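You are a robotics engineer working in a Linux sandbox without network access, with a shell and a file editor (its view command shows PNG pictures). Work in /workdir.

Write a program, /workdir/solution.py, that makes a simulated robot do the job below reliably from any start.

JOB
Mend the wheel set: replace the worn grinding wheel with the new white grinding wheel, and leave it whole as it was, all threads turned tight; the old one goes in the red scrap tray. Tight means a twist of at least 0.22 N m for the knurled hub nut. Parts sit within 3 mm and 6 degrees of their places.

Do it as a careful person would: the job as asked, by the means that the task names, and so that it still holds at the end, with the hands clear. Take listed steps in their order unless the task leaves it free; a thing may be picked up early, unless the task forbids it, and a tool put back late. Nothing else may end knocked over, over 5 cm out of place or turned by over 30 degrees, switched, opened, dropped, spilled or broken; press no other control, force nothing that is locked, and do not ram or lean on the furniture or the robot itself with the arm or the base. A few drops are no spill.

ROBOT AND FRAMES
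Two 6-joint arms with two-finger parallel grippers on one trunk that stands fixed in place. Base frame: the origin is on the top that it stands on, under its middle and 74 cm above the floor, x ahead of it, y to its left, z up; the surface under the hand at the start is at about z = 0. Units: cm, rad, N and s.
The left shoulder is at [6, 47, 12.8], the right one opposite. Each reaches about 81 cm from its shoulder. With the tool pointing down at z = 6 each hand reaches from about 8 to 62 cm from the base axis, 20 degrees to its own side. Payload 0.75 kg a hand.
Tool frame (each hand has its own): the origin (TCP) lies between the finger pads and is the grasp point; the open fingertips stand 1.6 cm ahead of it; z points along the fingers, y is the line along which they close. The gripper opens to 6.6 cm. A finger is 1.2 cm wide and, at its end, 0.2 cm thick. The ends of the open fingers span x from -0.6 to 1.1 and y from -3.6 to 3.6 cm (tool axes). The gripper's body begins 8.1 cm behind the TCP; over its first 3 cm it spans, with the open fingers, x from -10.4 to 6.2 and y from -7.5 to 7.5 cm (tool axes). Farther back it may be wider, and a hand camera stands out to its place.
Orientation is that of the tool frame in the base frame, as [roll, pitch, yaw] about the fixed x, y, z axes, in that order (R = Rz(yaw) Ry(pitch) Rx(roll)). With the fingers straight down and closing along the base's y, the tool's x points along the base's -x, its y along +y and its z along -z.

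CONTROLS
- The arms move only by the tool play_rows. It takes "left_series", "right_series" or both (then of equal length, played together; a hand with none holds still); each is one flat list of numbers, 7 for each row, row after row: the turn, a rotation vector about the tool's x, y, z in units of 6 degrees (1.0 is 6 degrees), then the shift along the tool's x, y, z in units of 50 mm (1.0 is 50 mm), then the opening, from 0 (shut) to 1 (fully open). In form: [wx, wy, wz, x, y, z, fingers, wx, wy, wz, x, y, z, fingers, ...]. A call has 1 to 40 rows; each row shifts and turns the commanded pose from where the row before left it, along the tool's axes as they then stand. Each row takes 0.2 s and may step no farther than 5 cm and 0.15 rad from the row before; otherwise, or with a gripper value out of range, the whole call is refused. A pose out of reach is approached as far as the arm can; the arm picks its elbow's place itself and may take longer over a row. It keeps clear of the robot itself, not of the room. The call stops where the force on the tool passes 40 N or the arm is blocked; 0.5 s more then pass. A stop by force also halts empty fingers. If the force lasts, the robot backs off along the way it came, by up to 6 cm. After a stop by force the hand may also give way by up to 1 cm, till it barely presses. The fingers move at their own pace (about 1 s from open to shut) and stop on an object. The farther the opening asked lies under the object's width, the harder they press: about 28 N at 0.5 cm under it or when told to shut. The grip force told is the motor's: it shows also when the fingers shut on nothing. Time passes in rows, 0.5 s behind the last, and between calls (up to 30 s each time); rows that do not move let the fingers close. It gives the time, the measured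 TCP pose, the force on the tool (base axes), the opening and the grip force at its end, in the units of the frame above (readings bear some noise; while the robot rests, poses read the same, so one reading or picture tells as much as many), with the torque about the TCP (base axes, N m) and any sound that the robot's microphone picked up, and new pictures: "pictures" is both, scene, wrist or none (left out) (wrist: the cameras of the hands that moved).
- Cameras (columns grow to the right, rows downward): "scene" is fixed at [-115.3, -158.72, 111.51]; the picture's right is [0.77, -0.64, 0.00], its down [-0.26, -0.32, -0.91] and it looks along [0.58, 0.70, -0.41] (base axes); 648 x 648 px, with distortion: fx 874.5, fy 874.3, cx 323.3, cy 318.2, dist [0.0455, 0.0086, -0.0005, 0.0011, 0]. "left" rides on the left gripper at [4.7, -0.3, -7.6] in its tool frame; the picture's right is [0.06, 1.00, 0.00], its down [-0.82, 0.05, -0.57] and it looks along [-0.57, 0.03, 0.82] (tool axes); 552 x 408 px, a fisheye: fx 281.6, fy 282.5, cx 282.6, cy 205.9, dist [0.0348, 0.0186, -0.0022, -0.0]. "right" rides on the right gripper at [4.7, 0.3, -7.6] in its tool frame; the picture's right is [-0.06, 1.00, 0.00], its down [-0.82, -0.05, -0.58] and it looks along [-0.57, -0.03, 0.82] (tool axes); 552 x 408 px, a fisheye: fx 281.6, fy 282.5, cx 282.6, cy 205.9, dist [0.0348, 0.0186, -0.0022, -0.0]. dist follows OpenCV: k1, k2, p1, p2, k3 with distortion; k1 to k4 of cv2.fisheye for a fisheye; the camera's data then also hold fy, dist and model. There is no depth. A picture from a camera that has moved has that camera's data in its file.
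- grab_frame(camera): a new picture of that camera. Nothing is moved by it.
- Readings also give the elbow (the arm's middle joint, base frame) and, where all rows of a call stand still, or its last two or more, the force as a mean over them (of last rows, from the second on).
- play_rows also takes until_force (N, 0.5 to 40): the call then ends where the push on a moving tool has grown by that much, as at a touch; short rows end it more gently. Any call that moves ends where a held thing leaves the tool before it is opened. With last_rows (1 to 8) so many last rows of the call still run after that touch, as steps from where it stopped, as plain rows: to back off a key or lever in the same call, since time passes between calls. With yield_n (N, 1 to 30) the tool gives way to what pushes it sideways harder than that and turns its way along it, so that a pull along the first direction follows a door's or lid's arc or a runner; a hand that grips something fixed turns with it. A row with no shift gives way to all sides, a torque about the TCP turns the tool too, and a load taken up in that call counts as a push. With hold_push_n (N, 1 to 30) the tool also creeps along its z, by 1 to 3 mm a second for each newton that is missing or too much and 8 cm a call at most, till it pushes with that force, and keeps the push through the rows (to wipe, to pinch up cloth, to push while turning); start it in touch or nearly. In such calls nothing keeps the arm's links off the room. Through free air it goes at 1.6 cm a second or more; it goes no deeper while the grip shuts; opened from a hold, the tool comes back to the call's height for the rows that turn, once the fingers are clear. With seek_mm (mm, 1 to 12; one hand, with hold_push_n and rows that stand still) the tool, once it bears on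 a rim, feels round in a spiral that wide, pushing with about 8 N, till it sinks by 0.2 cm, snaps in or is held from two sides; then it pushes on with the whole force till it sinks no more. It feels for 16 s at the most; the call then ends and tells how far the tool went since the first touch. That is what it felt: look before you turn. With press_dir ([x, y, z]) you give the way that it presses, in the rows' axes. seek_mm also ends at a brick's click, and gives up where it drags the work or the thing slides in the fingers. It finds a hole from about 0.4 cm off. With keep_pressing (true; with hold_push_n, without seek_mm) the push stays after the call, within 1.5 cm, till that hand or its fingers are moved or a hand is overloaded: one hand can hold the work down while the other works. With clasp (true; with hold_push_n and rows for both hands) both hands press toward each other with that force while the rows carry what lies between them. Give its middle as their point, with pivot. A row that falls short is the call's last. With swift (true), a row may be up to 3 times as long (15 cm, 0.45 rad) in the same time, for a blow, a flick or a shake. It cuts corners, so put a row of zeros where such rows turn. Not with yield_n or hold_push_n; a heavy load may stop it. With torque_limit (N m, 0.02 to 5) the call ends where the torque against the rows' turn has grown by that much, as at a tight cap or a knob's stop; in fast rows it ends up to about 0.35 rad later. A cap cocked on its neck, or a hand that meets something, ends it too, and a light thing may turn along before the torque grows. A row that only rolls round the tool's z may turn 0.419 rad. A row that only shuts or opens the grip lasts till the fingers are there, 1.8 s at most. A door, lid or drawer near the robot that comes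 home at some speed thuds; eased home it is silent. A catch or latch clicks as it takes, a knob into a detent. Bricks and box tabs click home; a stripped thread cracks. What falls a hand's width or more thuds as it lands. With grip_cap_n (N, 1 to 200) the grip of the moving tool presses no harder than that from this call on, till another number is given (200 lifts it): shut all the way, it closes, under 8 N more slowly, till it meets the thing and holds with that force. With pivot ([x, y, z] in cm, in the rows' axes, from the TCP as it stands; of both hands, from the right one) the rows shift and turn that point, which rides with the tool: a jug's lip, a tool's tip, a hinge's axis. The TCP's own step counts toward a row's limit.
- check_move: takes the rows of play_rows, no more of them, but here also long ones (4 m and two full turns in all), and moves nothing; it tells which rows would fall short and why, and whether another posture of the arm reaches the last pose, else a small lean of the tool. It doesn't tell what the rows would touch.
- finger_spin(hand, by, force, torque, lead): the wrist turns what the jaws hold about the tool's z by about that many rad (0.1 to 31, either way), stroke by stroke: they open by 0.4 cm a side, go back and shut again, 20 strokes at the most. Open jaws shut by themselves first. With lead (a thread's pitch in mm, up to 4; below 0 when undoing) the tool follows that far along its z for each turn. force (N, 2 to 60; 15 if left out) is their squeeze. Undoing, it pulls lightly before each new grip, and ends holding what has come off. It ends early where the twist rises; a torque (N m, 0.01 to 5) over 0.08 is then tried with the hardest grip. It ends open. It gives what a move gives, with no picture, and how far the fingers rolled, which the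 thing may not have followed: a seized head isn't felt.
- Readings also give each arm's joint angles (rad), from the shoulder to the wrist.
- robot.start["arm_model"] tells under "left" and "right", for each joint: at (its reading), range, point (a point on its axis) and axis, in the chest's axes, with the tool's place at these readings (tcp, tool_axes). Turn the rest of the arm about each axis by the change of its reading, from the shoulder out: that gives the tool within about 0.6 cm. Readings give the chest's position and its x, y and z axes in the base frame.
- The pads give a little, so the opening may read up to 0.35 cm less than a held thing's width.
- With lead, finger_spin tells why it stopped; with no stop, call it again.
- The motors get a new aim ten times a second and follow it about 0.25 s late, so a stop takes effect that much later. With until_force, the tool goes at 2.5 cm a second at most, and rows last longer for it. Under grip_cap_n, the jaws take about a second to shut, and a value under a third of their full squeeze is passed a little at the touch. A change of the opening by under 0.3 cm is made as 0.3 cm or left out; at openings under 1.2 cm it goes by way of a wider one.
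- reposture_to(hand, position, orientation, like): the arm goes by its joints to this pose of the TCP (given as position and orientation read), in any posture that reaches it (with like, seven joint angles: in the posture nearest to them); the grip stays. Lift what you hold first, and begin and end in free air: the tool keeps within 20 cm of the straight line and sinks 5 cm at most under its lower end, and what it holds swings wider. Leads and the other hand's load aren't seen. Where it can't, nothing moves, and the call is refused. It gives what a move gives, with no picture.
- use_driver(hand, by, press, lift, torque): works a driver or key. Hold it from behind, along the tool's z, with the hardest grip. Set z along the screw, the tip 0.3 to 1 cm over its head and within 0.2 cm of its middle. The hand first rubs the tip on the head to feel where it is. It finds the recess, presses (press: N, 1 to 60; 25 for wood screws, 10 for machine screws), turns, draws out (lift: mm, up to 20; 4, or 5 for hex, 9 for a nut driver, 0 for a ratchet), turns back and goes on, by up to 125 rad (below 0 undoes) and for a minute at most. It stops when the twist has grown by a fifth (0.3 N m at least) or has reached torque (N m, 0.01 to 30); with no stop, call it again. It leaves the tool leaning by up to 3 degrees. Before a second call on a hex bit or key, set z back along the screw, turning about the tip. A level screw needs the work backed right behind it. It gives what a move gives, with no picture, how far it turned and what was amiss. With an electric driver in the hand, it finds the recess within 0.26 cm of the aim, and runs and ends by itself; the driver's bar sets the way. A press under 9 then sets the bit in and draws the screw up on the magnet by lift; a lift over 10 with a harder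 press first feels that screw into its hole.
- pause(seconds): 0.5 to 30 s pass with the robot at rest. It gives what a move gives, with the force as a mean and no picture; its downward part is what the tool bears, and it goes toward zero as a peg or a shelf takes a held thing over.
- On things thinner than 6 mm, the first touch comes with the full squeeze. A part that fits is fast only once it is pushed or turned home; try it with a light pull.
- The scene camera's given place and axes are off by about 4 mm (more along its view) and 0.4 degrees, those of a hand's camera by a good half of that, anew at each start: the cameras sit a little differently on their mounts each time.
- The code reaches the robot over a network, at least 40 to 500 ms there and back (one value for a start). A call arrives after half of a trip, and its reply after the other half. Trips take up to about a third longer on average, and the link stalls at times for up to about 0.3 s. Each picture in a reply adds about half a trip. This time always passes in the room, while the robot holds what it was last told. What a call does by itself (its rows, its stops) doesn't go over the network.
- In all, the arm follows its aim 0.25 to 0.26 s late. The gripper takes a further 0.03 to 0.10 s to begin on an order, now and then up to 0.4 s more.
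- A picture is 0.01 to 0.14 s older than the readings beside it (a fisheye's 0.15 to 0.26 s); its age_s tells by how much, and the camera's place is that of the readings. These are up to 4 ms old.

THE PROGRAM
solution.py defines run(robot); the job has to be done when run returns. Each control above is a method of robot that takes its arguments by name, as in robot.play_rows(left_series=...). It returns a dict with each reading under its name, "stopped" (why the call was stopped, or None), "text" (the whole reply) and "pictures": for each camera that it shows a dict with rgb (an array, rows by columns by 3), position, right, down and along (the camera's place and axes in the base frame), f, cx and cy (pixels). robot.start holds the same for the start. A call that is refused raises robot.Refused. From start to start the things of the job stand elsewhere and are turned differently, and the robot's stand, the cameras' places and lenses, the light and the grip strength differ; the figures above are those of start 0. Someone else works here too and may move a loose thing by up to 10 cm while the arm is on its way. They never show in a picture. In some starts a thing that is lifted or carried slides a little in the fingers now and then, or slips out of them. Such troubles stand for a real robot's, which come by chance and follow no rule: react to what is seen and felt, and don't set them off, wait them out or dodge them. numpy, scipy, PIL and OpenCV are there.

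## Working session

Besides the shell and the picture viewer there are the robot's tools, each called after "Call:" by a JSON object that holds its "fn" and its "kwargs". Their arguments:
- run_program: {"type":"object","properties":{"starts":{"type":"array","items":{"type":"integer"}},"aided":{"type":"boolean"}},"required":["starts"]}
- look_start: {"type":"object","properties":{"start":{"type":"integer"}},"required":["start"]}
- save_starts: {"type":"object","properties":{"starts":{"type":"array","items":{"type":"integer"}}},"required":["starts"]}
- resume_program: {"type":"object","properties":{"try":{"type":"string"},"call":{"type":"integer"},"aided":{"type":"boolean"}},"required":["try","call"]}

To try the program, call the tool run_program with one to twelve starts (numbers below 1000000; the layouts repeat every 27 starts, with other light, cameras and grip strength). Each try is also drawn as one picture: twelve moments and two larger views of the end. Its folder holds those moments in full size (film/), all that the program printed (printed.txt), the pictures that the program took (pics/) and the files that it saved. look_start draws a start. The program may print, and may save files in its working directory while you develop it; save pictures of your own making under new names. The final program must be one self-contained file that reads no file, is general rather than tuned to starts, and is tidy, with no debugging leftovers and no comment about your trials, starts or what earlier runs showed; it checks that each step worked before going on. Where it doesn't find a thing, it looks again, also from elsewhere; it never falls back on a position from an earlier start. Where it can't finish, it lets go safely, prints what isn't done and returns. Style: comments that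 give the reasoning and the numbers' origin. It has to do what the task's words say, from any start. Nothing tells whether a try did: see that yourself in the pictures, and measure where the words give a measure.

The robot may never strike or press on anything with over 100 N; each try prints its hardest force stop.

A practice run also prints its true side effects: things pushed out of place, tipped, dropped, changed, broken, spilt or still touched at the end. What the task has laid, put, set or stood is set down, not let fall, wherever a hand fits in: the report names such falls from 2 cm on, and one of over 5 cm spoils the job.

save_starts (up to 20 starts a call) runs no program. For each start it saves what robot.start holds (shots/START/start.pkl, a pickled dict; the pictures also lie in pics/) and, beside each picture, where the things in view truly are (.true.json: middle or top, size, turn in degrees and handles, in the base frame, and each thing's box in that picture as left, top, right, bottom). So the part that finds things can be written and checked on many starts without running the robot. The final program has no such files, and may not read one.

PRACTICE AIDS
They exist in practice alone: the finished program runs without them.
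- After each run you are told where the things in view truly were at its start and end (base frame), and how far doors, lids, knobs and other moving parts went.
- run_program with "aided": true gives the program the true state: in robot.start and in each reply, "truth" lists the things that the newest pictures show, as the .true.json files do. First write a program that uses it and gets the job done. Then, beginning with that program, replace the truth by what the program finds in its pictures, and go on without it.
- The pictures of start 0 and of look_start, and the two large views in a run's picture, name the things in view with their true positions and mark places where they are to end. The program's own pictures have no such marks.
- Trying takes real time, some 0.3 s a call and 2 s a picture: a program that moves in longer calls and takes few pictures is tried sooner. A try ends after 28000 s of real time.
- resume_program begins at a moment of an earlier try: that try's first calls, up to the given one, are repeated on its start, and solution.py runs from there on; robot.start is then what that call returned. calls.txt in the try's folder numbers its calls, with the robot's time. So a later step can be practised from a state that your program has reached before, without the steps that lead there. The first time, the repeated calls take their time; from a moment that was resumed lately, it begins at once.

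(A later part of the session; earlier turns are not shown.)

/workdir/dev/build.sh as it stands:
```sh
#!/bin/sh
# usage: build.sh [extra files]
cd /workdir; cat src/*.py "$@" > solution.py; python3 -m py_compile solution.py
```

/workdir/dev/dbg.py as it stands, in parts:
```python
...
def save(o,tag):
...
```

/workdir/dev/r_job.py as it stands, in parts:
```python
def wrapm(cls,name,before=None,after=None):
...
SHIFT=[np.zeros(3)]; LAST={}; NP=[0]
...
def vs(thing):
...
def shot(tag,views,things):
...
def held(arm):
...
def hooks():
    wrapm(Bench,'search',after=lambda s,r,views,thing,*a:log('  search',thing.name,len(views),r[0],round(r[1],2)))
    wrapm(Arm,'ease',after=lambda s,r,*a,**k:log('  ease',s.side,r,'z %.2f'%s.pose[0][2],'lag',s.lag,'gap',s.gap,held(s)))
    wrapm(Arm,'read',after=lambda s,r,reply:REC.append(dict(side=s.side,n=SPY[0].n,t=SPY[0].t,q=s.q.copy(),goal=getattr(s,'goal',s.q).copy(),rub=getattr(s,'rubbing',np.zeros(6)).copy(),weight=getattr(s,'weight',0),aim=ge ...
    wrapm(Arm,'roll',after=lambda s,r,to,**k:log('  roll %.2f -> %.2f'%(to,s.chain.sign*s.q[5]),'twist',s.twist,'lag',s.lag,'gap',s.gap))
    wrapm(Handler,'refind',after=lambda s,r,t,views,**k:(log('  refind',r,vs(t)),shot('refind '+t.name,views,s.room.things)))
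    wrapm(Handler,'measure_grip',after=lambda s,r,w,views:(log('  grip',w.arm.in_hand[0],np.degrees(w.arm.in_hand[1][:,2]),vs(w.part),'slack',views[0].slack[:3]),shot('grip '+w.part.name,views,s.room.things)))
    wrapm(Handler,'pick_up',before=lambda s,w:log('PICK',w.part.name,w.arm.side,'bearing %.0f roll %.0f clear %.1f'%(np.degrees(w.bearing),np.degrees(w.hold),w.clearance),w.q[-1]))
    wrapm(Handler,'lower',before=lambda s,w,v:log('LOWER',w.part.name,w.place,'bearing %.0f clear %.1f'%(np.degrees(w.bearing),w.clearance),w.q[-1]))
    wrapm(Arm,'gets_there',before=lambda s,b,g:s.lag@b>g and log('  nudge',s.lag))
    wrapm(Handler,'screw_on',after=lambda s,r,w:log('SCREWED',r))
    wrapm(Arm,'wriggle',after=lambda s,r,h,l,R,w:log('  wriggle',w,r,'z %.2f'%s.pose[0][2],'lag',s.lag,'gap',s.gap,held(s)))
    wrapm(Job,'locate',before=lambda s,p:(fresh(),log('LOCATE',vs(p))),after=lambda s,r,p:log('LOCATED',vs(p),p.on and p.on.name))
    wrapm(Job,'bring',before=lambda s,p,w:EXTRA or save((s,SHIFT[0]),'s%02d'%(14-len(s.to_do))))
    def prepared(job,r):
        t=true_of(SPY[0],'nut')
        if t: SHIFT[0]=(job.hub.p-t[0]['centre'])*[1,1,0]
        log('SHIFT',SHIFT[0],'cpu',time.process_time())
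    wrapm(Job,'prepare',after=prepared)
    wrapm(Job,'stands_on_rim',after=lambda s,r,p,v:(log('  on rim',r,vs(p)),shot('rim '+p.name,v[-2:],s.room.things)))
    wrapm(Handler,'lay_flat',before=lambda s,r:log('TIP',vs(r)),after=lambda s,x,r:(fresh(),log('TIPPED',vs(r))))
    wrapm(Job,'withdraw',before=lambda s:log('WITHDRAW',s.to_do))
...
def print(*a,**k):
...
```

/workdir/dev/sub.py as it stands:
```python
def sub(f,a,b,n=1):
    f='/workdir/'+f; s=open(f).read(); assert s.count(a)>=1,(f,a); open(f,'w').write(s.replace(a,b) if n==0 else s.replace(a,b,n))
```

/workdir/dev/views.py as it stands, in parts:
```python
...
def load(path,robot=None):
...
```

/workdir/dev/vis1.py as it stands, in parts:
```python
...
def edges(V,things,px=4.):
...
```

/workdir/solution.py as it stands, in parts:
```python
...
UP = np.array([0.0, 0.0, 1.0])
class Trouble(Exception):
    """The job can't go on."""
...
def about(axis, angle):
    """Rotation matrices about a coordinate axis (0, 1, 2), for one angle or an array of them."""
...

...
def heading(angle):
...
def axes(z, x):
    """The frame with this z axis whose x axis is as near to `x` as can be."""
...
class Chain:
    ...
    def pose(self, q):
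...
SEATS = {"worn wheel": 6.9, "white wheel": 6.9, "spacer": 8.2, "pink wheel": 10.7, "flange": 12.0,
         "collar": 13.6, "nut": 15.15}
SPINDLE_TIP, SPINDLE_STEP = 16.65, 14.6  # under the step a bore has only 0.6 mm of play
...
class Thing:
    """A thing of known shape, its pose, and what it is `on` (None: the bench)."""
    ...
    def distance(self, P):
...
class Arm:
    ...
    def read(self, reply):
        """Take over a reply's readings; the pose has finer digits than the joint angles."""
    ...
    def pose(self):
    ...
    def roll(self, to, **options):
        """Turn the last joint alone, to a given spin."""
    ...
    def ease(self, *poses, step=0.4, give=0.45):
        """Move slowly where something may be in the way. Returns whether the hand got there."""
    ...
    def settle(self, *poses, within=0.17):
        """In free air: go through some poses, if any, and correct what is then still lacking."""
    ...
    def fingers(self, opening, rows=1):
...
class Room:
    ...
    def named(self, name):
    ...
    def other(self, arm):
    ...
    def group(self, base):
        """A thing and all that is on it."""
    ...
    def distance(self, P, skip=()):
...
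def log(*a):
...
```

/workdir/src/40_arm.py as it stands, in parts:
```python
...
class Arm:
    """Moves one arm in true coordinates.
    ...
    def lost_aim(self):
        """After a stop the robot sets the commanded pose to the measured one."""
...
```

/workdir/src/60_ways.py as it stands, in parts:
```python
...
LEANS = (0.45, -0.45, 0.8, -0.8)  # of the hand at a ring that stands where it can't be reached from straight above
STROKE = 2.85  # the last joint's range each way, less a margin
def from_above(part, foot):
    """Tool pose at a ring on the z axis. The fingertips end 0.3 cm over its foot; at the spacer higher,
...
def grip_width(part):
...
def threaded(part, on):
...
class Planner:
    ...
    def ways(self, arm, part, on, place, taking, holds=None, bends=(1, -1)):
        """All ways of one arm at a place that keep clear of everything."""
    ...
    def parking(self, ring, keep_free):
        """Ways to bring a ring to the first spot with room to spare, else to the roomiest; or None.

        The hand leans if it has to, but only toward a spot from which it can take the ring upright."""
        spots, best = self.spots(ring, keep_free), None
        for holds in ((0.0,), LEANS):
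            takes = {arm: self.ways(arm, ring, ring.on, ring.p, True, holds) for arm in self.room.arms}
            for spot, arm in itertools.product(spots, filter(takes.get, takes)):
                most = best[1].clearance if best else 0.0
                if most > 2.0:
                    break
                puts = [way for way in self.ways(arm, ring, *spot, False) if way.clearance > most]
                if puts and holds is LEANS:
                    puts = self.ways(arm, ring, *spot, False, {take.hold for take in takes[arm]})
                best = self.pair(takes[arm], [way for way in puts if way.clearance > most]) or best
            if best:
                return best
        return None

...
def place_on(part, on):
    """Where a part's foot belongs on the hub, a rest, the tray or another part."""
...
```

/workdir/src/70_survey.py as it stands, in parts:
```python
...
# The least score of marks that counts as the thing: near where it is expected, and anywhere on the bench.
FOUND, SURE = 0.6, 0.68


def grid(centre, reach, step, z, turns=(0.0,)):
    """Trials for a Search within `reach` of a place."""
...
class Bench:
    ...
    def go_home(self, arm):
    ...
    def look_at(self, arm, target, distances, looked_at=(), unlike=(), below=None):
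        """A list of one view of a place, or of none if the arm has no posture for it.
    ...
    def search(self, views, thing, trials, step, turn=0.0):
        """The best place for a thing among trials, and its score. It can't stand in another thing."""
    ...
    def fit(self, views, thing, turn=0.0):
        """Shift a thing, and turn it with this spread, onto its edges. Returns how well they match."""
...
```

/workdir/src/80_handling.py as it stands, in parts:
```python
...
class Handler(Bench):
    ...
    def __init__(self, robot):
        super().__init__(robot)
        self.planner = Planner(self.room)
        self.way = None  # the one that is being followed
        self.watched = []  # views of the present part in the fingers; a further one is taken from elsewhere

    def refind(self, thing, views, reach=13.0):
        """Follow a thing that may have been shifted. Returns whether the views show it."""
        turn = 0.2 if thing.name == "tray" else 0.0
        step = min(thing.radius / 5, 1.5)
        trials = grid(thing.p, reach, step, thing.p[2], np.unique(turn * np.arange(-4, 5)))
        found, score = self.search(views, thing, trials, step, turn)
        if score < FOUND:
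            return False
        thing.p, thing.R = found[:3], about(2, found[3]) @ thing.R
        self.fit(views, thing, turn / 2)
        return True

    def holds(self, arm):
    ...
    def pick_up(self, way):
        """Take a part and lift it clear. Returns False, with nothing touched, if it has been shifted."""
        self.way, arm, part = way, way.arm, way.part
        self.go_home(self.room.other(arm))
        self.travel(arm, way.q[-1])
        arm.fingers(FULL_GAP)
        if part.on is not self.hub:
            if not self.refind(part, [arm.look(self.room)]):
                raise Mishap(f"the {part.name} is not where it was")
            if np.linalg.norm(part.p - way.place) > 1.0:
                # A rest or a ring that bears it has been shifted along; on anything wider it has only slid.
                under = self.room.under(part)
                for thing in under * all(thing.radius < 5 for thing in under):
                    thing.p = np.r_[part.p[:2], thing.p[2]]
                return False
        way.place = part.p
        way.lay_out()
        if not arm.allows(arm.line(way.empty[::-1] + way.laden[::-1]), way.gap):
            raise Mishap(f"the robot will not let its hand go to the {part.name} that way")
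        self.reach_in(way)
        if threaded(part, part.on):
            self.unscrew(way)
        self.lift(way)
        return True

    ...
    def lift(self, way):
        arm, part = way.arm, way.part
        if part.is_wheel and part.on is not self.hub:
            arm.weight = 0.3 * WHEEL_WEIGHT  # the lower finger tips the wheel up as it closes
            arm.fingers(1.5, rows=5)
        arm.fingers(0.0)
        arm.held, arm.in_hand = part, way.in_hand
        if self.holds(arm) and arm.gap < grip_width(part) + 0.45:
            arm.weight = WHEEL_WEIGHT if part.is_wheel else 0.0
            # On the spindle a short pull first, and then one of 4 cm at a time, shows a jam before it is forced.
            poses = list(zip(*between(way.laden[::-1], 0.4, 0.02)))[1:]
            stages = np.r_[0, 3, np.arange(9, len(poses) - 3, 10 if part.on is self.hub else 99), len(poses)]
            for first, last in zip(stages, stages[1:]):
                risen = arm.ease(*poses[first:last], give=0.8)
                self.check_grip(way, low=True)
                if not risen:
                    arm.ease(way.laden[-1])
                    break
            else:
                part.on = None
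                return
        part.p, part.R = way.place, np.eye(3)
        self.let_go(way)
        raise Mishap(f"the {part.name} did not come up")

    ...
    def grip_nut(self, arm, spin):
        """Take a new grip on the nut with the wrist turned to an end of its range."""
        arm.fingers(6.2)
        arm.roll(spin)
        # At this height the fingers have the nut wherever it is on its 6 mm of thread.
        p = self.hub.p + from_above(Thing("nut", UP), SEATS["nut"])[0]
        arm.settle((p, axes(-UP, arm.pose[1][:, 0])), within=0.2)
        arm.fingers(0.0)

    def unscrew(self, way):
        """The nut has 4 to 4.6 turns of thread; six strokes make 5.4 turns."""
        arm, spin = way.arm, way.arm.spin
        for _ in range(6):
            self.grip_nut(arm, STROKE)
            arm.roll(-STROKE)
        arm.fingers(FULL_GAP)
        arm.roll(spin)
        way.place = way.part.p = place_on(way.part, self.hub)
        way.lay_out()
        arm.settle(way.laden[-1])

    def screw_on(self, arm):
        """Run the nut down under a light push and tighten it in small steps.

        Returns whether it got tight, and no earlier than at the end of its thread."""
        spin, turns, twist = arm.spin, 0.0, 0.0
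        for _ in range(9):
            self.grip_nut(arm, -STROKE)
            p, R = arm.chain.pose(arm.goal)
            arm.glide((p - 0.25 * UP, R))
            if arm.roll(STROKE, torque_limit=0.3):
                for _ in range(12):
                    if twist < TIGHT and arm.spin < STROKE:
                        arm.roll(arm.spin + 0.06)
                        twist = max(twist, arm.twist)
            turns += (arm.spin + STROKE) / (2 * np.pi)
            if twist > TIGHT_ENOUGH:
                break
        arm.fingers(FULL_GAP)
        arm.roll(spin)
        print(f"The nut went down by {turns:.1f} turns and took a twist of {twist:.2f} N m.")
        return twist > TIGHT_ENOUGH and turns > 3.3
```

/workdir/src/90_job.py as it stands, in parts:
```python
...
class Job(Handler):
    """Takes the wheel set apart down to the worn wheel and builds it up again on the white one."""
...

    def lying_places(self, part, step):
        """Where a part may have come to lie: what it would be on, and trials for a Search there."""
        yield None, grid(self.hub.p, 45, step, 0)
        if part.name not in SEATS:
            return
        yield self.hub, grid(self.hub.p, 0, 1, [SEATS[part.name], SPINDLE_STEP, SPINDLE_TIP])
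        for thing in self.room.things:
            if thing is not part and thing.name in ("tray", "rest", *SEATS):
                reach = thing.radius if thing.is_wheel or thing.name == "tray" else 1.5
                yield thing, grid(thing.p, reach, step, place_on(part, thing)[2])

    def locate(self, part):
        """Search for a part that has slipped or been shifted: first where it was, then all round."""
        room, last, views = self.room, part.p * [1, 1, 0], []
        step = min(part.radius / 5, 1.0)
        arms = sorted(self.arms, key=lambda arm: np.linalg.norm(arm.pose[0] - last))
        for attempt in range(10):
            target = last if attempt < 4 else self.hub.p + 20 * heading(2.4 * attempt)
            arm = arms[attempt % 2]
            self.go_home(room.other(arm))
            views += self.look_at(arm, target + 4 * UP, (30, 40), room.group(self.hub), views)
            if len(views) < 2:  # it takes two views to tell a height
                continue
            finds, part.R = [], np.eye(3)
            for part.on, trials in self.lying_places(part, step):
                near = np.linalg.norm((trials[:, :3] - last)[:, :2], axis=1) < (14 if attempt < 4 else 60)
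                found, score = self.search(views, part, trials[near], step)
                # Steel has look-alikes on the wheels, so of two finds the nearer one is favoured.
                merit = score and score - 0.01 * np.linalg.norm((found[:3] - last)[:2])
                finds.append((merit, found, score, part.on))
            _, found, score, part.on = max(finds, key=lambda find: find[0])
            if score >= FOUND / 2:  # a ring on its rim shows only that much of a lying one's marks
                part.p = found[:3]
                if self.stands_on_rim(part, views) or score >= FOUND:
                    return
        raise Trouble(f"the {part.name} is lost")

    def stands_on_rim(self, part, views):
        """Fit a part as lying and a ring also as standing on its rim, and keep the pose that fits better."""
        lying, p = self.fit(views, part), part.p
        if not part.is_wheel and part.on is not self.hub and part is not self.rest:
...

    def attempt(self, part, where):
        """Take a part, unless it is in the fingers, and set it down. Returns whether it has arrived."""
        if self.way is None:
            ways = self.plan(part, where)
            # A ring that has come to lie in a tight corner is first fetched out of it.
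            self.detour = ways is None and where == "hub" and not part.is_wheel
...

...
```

```bash
cd /workdir; cp -r src old/src_045; cat > /tmp/e.py <<'E'
exec(open('/workdir/dev/sub.py').read())
# parking
sub('src/60_ways.py','''        The hand leans if it has to, but only toward a spot from which it can take the ring upright."""
        spots, best = self.spots(ring, keep_free), None
''','''        The hand leans if it has to. Some hand that reaches the hub has to be able to take it upright there."""
        spots, best, (hub,) = self.spots(ring, keep_free), None, self.room.named("hub")
        fitter = {arm: arm if self.ways(arm, ring, hub, place_on(ring, hub), False) else self.room.other(arm)
                  for arm in self.room.arms}
''')
sub('src/60_ways.py','''                puts = [way for way in self.ways(arm, ring, *spot, False) if way.clearance > most]
                if puts and holds is LEANS:
''','''                puts = [way for way in self.ways(fitter[arm], ring, *spot, False) if way.clearance > most]
                if puts and (holds is LEANS or fitter[arm] is not arm):
''')
# the nut's state
sub('src/80_handling.py','''        self.watched = []  # views of the present part in the fingers; a further one is taken from elsewhere
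''','''        self.watched = []  # views of the present part in the fingers; a further one is taken from elsewhere
        self.screwed = True  # whether the nut is on its thread; one that only lies on it is just lifted off
''')
sub('src/80_handling.py','''        if threaded(part, part.on):
            self.unscrew(way)''','''        if threaded(part, part.on) and self.screwed:
            self.unscrew(way)''')
sub('src/80_handling.py','''                if not risen:
                    arm.ease(way.laden[-1])
''','''                if not risen:
                    self.screwed |= threaded(part, part.on)
                    arm.ease(way.laden[-1])
''')
sub('src/80_handling.py','''            self.grip_nut(arm, STROKE)
            arm.roll(-STROKE)
''','''            if not self.grip_nut(arm, STROKE) or arm.roll(-STROKE):
                break
        else:
            self.screwed = False
''')
sub('src/80_handling.py','''        """Take a new grip on the nut with the wrist turned to an end of its range."""
        arm.fingers(6.2)
        arm.roll(spin)
        # At this height the fingers have the nut wherever it is on its 6 mm of thread.
        p = self.hub.p + from_above(Thing("nut", UP), SEATS["nut"])[0]
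        arm.settle((p, axes(-UP, arm.pose[1][:, 0])), within=0.2)
        arm.fingers(0.0)
''','''        """Take a new grip on the nut with the wrist turned to an end of its range. Returns whether it is there."""
        nut, = self.room.named("nut")
        arm.fingers(6.2)
        arm.roll(spin)
        # At this height the fingers have the nut wherever it is on its 6 mm of thread.
        arm.settle((self.hub.p + from_above(nut, SEATS["nut"])[0], axes(-UP, arm.pose[1][:, 0])), within=0.2)
        arm.fingers(0.0)
        return abs(arm.gap - grip_width(nut)) < 0.45
''')
sub('src/80_handling.py','''        spin, turns, twist = arm.spin, 0.0, 0.0
        for _ in range(9):
            self.grip_nut(arm, -STROKE)
''','''        spin, turns, twist, self.screwed = arm.spin, 0.0, 0.0, True
        for _ in range(9):
            if not self.grip_nut(arm, -STROKE):
                break
''')
# edges decide
sub('src/70_survey.py','''FOUND, SURE = 0.6, 0.68
''','''FOUND, SURE = 0.6, 0.68
MATCHED = 0.16  # the least match of a thing's edges; grain and shade give edges that are not there up to 0.15
''')
sub('src/80_handling.py','''        thing.p, thing.R = found[:3], about(2, found[3]) @ thing.R
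        self.fit(views, thing, turn / 2)
        return True
''','''        before = thing.p, thing.R
        thing.p, thing.R = found[:3], about(2, found[3]) @ thing.R
        # Steel has look-alikes on the wheels and the bench, so a large shift is believed only by its edges.
        if self.fit(views, thing, turn / 2) > MATCHED or np.linalg.norm(thing.p - before[0]) < 2.0:
            return True
        thing.p, thing.R = before
        return False
''')
s=open('src/90_job.py').read()
a=s.index('    def lying_places'); b=s.index('    def attempt')
s=s[:a]+'''    def lying_places(self, part, step):
        """Where a part may have come to lie: what it would be on, and trials for a Search there."""
        yield None, grid(self.hub.p, 45, step, 0)
        if part.name not in SEATS:
            return
        for foot in (place_on(part, self.hub)[2], SPINDLE_STEP, SPINDLE_TIP):
            if foot >= SEATS[part.name]:
                yield self.hub, grid(self.hub.p, 0, 1, foot)
        for thing in self.room.things:
            if thing is not part and thing.name in ("tray", "rest", *SEATS):
                reach = thing.radius if thing.is_wheel or thing.name == "tray" else 1.5
                yield thing, grid(thing.p, reach, step, place_on(part, thing)[2])
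            if thing.name == "tray":  # across a corner of its rim
                trials = grid(thing.p, 15, step, thing.height)
                yield thing, trials[thing.distance(trials[:, :3]) < part.radius / 2]

    def fits(self, part, views, trials, step):
        """Fit a part as lying at the best of some trials, and a ring also as standing on its rim there.

        Yields how well its edges match, each time with the part in that pose."""
        part.R = np.eye(3)
        found, score = self.search(views, part, trials, step)
        if score >= FOUND:
            part.p = found[:3]
            yield self.fit(views, part)
        # A ring on its rim shows about half of a lying one's marks.
        if score >= FOUND / 2 and not part.is_wheel and part.on is not self.hub and part is not self.rest:
            part.R = about(1, np.pi / 2)
            trials = grid(found, 5.0, 0.6, found[2] + part.radius, np.arange(0, np.pi, 0.3))
            found, score = self.search(views, part, trials, 0.6, 0.3)
            if score >= FOUND:
                part.p, part.R = found[:3], about(2, found[3]) @ part.R
                yield self.fit(views, part, 0.3)

    def locate(self, part):
        """Search for a part that has slipped or been shifted: first where it was, then all round."""
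        room, last, views, finds = self.room, part.p * [1, 1, 0], [], []
        step = min(part.radius / 5, 1.0)
        arms = sorted(self.arms, key=lambda arm: np.linalg.norm(arm.pose[0] - last))
        for attempt in range(10):
            target = last if attempt < 4 else self.hub.p + 20 * heading(2.4 * attempt)
            arm = arms[attempt % 2]
            self.go_home(room.other(arm))
            views += self.look_at(arm, target + 4 * UP, (30, 40), room.group(self.hub), views)
            if len(views) < 2:  # it takes two views to tell a height
                continue
            for part.on, trials in self.lying_places(part, step):
                near = np.linalg.norm((trials[:, :3] - last)[:, :2], axis=1) < (14 if attempt < 4 else 60)
                finds += [(match, part.p, part.R, part.on) for match in self.fits(part, views, trials[near], step)]
            if any(find[0] > MATCHED for find in finds):
                break
        if not finds:
            raise Trouble(f"the {part.name} is lost")
        _, part.p, part.R, part.on = max(finds, key=lambda find: find[0])

'''+s[b:]
open('src/90_job.py','w').write(s)
sub('dev/r_job.py',"""    wrapm(Job,'stands_on_rim',after=lambda s,r,p,v:(log('  on rim',r,vs(p)),shot('rim '+p.name,v[-2:],s.room.things)))
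""","""    ff=Job.fits
    def fits(s,p,v,t,st):
        for m in ff(s,p,v,t,st):
            log('  fits %.2f'%m,len(v),p.on and p.on.name,vs(p)); yield m
    Job.fits=fits
    wrapm(Bench,'fit',after=lambda s,r,v,t,*a:log('  search fit %s %.2f'%(t.name,r)))
""")
E
python3 /tmp/e.py; cat src/*.py | awk 'length>120'; sh dev/build.sh; grep -n "def swing\|def roll" -A3 solution.py | head -5
```

```text
798:    def roll(self, to, **options):
799-        """Turn the last joint alone, to a given spin."""
800-        turn = to - self.spin
801-        count = int(abs(turn) / 0.4) + 1
--
```

```bash
cd /workdir; sed -i 's/        nut, = self.room.named("nut")/        (nut,) = self.room.named("nut")/' src/80_handling.py; for d in runs/03[6-9]_start* runs/04[0-3]_start*; do [ -f $d/log.txt ] || continue; grep -q "DROP" $d/log.txt && continue; grep -q "did not come up" $d/log.txt && { echo == $d; grep -B7 "did not come up" $d/log.txt | grep -v search | cut -c1-170; }; done | head -60; grep -h "roll -2.85 ->\|roll 2.85 ->" runs/04[34]_*/log.txt | awk '{print $NF}' | sort -n | awk '{b=sprintf("%.1f",$1); c[b]++} END{for(k in c) print k,c[k]}' | sort -n | tr '\n' ';'
```

```text
== runs/037_start105
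#464 812s   ease left True z 8.02 lag [ 0.08  0.14 -0.07] gap 2.79 
#465 815s   ease left True z 7.72 lag [ 0.04  0.05 -0.01] gap 2.79 
#467 818s   ease left True z 8.88 lag [-0.   -0.03 -0.04] gap 1.27 true [0.  0.  8.7] tilt 1
#468 820s   nudge [-0.02 -0.01 -1.37]
#468 820s   ease left False z 9.89 lag [-0.02 -0.01 -1.37] gap 1.38 true [0.  0.  9.4] tilt 5
#469 823s   nudge [-0.03 -0.02  0.47]
#470 824s   ease left True z 8.12 lag [-0.05 -0.04  0.39] gap 1.29 true [0.  0.  7.7] tilt 3
#473 832s PRINT Trying again, since the worn wheel did not come up.
== runs/038_start114
#363 645s PICK collar left bearing 210 roll 0 clear 2.0 [ 0.96  0.44  1.44 -0.05  1.24  1.52]
#368 652s   refind True collar [33.8   9.31 -0.  ] err [ 0.01 -0.08 -0.05] tilt 0.0/0 true [34.0, 9.6, 0.8]
#369 652s    check_move  ['every row is in reach']
#370 652s       TRUTH brass thrust collar [34.   9.6  0.9] -> [41.1  9.3  0.8] 0
#371 656s   ease left True z 2.33 lag [ 0.09 -0.08  0.07] gap 6.59 
#372 657s   ease left True z 1.93 lag [ 0.09 -0.03  0.03] gap 6.59 
#375 661s PRINT Trying again, since the collar did not come up.
== runs/040_start126
#283 472s   on rim False flange [14.54  1.82 16.65] err [ 1.02 -0.7   4.65] tilt 0.0/0 true [13.0, 2.5, 12.8]
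#283 472s LOCATED flange [14.54  1.82 16.65] err [ 1.02 -0.7   4.65] tilt 0.0/0 true [13.0, 2.5, 12.8] hub
#283 472s PICK flange left bearing 210 roll 0 clear 2.5 [1.37 0.36 1.16 0.02 1.67 1.95]
#287 479s    check_move  ['every row is in reach']
#290 482s   ease left True z 18.84 lag [ 0.04  0.01 -0.09] gap 6.59 
#291 483s   ease left True z 18.54 lag [ 0.04 -0.04 -0.01] gap 6.59 
#294 487s PRINT Trying again, since the flange did not come up.
--
#302 495s   on rim False flange [13.95  2.75 16.65] err [0.42 0.22 4.65] tilt 0.0/0 true [13.0, 2.5, 12.8]
#302 495s LOCATED flange [13.95  2.75 16.65] err [0.42 0.22 4.65] tilt 0.0/0 true [13.0, 2.5, 12.8] hub
#302 495s PICK flange left bearing 150 roll 0 clear 2.5 [1.38 0.32 1.22 0.02 1.65 0.91]
#306 502s    check_move  ['every row is in reach']
#308 504s   ease left True z 18.77 lag [ 0.04  0.04 -0.16] gap 6.59 
#309 506s   ease left True z 18.48 lag [-0.   -0.02 -0.07] gap 6.59 
#312 510s PRINT Trying again, since the flange did not come up.
--
#320 518s   on rim False flange [14.01  1.36 16.65] err [ 0.49 -1.17  4.65] tilt 0.0/0 true [13.0, 2.5, 12.8]
#320 518s LOCATED flange [14.01  1.36 16.65] err [ 0.49 -1.17  4.65] tilt 0.0/0 true [13.0, 2.5, 12.8] hub
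#320 518s PICK flange left bearing 240 roll 0 clear 2.5 [1.38 0.37 1.14 0.02 1.67 2.48]
#324 525s    check_move  ['every row is in reach']
#326 528s   ease left True z 18.90 lag [ 0.02 -0.05 -0.03] gap 6.59 
#327 529s   ease left True z 18.49 lag [ 0.04 -0.05 -0.06] gap 6.59 
#330 533s PRINT Trying again, since the flange did not come up.
--
#338 541s   on rim False flange [14.65  1.45 16.65] err [ 1.13 -1.07  4.65] tilt 0.0/0 true [13.0, 2.5, 12.8]
#338 541s LOCATED flange [14.65  1.45 16.65] err [ 1.13 -1.07  4.65] tilt 0.0/0 true [13.0, 2.5, 12.8] hub
#338 541s PICK flange left bearing 120 roll 0 clear 2.5 [1.37 0.37 1.14 0.02 1.67 0.37]
#342 548s    check_move  ['every row is in reach']
#344 550s   ease left True z 18.78 lag [-0.01 -0.03 -0.15] gap 6.55 
#345 551s   ease left True z 18.50 lag [-0.01 -0.09 -0.05] gap 6.55 
#348 555s PRINT Trying again, since the flange did not come up.
--
#436 680s PICK flange left bearing 240 roll 0 clear 2.5 [0.9  0.1  1.82 0.02 1.27 2.  ]
#440 684s   refind True flange [28.78 17.85  3.4 ] err [-0.74 13.33  3.4 ] tilt 0.0/0 true [29.0, 4.5, 0.8]
#441 684s    check_move  ['every row is in reach']
#443 687s   ease left True z 5.69 lag [0.14 0.06 0.01] gap 6.59 
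#444 688s   ease left True z 5.29 lag [ 0.16  0.05 -0.01] gap 6.59 
#445 688s       TRUTH wheel rest [ 6.7 17.1  2.3] -> [28.5 18.2  2.3] 0
#447 693s PRINT Trying again, since the flange did not come up.
--
#466 716s PICK flange left bearing 240 roll 0 clear 2.5 [0.89 0.12 1.79 0.02 1.28 1.99]
#470 719s   refind True flange [29.28 17.57  3.4 ] err [-0.24 13.05  3.4 ] tilt 0.0/0 true [29.0, 4.5, 0.8]
4.8 5;4.9 214;5.0 41;6.1 7;6.2 244;6.3 9;
```

```bash
cd /workdir; cat runs/041_start1000/printed.txt; python3 - <<'E'
import re
L=[l.split() for l in open('/workdir/runs/041_start1000/calls.txt')]
print(len(L))
E
cat > /tmp/c.py <<'E'
import pickle,numpy as np,glob
D=[]
for f in sorted(glob.glob('/workdir/runs/043_*/rec.pkl'))+sorted(glob.glob('/workdir/runs/038_*/rec.pkl')):
    R=pickle.load(open(f,'rb'))
    for a,b in zip(R,R[1:]):
        if b['call'] and b['call'][0]=='play_rows' and 'grip_nut' in b['stack'] and 'fingers' in b['stack'] and a['n']==b['n']-1:
            k=[v for kk,v in b['call'][1].items() if kk.endswith('series')][0]
            if k[-1]==0: D.append(b['t']-a['t'])
print(len(D),np.percentile(D,[0,1,10,50,90,100]))
E
python3 /tmp/c.py
```

```text
Trying again, since the spacer did not come up.
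The white wheel is on, the nut is tight and the worn wheel lies in the scrap tray.
508
264 [1.2 1.3 1.3 1.4 1.7 1.9]
```

```bash
cd /workdir; cat > dev/r_drop.py <<'E'

def EXTRA(job,spy):
    rng=np.random.default_rng(int(spy.start['pictures']['scene']['rgb'].sum()))
    D=dict(k=None,open=0)
    b=Job.bring
    def bring(s,p,w):
        save((s,SHIFT[0]),'s%02d'%(14-len(s.to_do)))
        D['k']=int(rng.integers(2,36)) if not p.is_wheel and rng.random()<0.55 else None; D['open']=0
        return b(s,p,w)
    Job.bring=bring
    send=Arm.send
    def send2(s,rows,**o):
        rows=np.array(rows,float)
        if s.held and D['k'] is not None and not o:
            if D['k']<len(rows):
                k=D['k']; D['k']=None
                rows=rows[:k+3]; rows[k:,6]=1.0
                rows=np.vstack([rows]+[[0,0,0,0,0,0,1.]]*(k+3-len(rows))+[[0,0,0,0,0,0,0.]])[-40:]
                log('DROP',s.held.name,'hand before call',s.pose[0]-job.hub.p)
                send(s,rows); s.lost_aim(); return 'the held thing left the tool'
            D['k']-=len(rows)
        return send(s,rows,**o)
    Arm.send=send2
E
sh dev/build.sh dev/dbg.py dev/r_job.py dev/r_drop.py
```

```text
(no output)
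```

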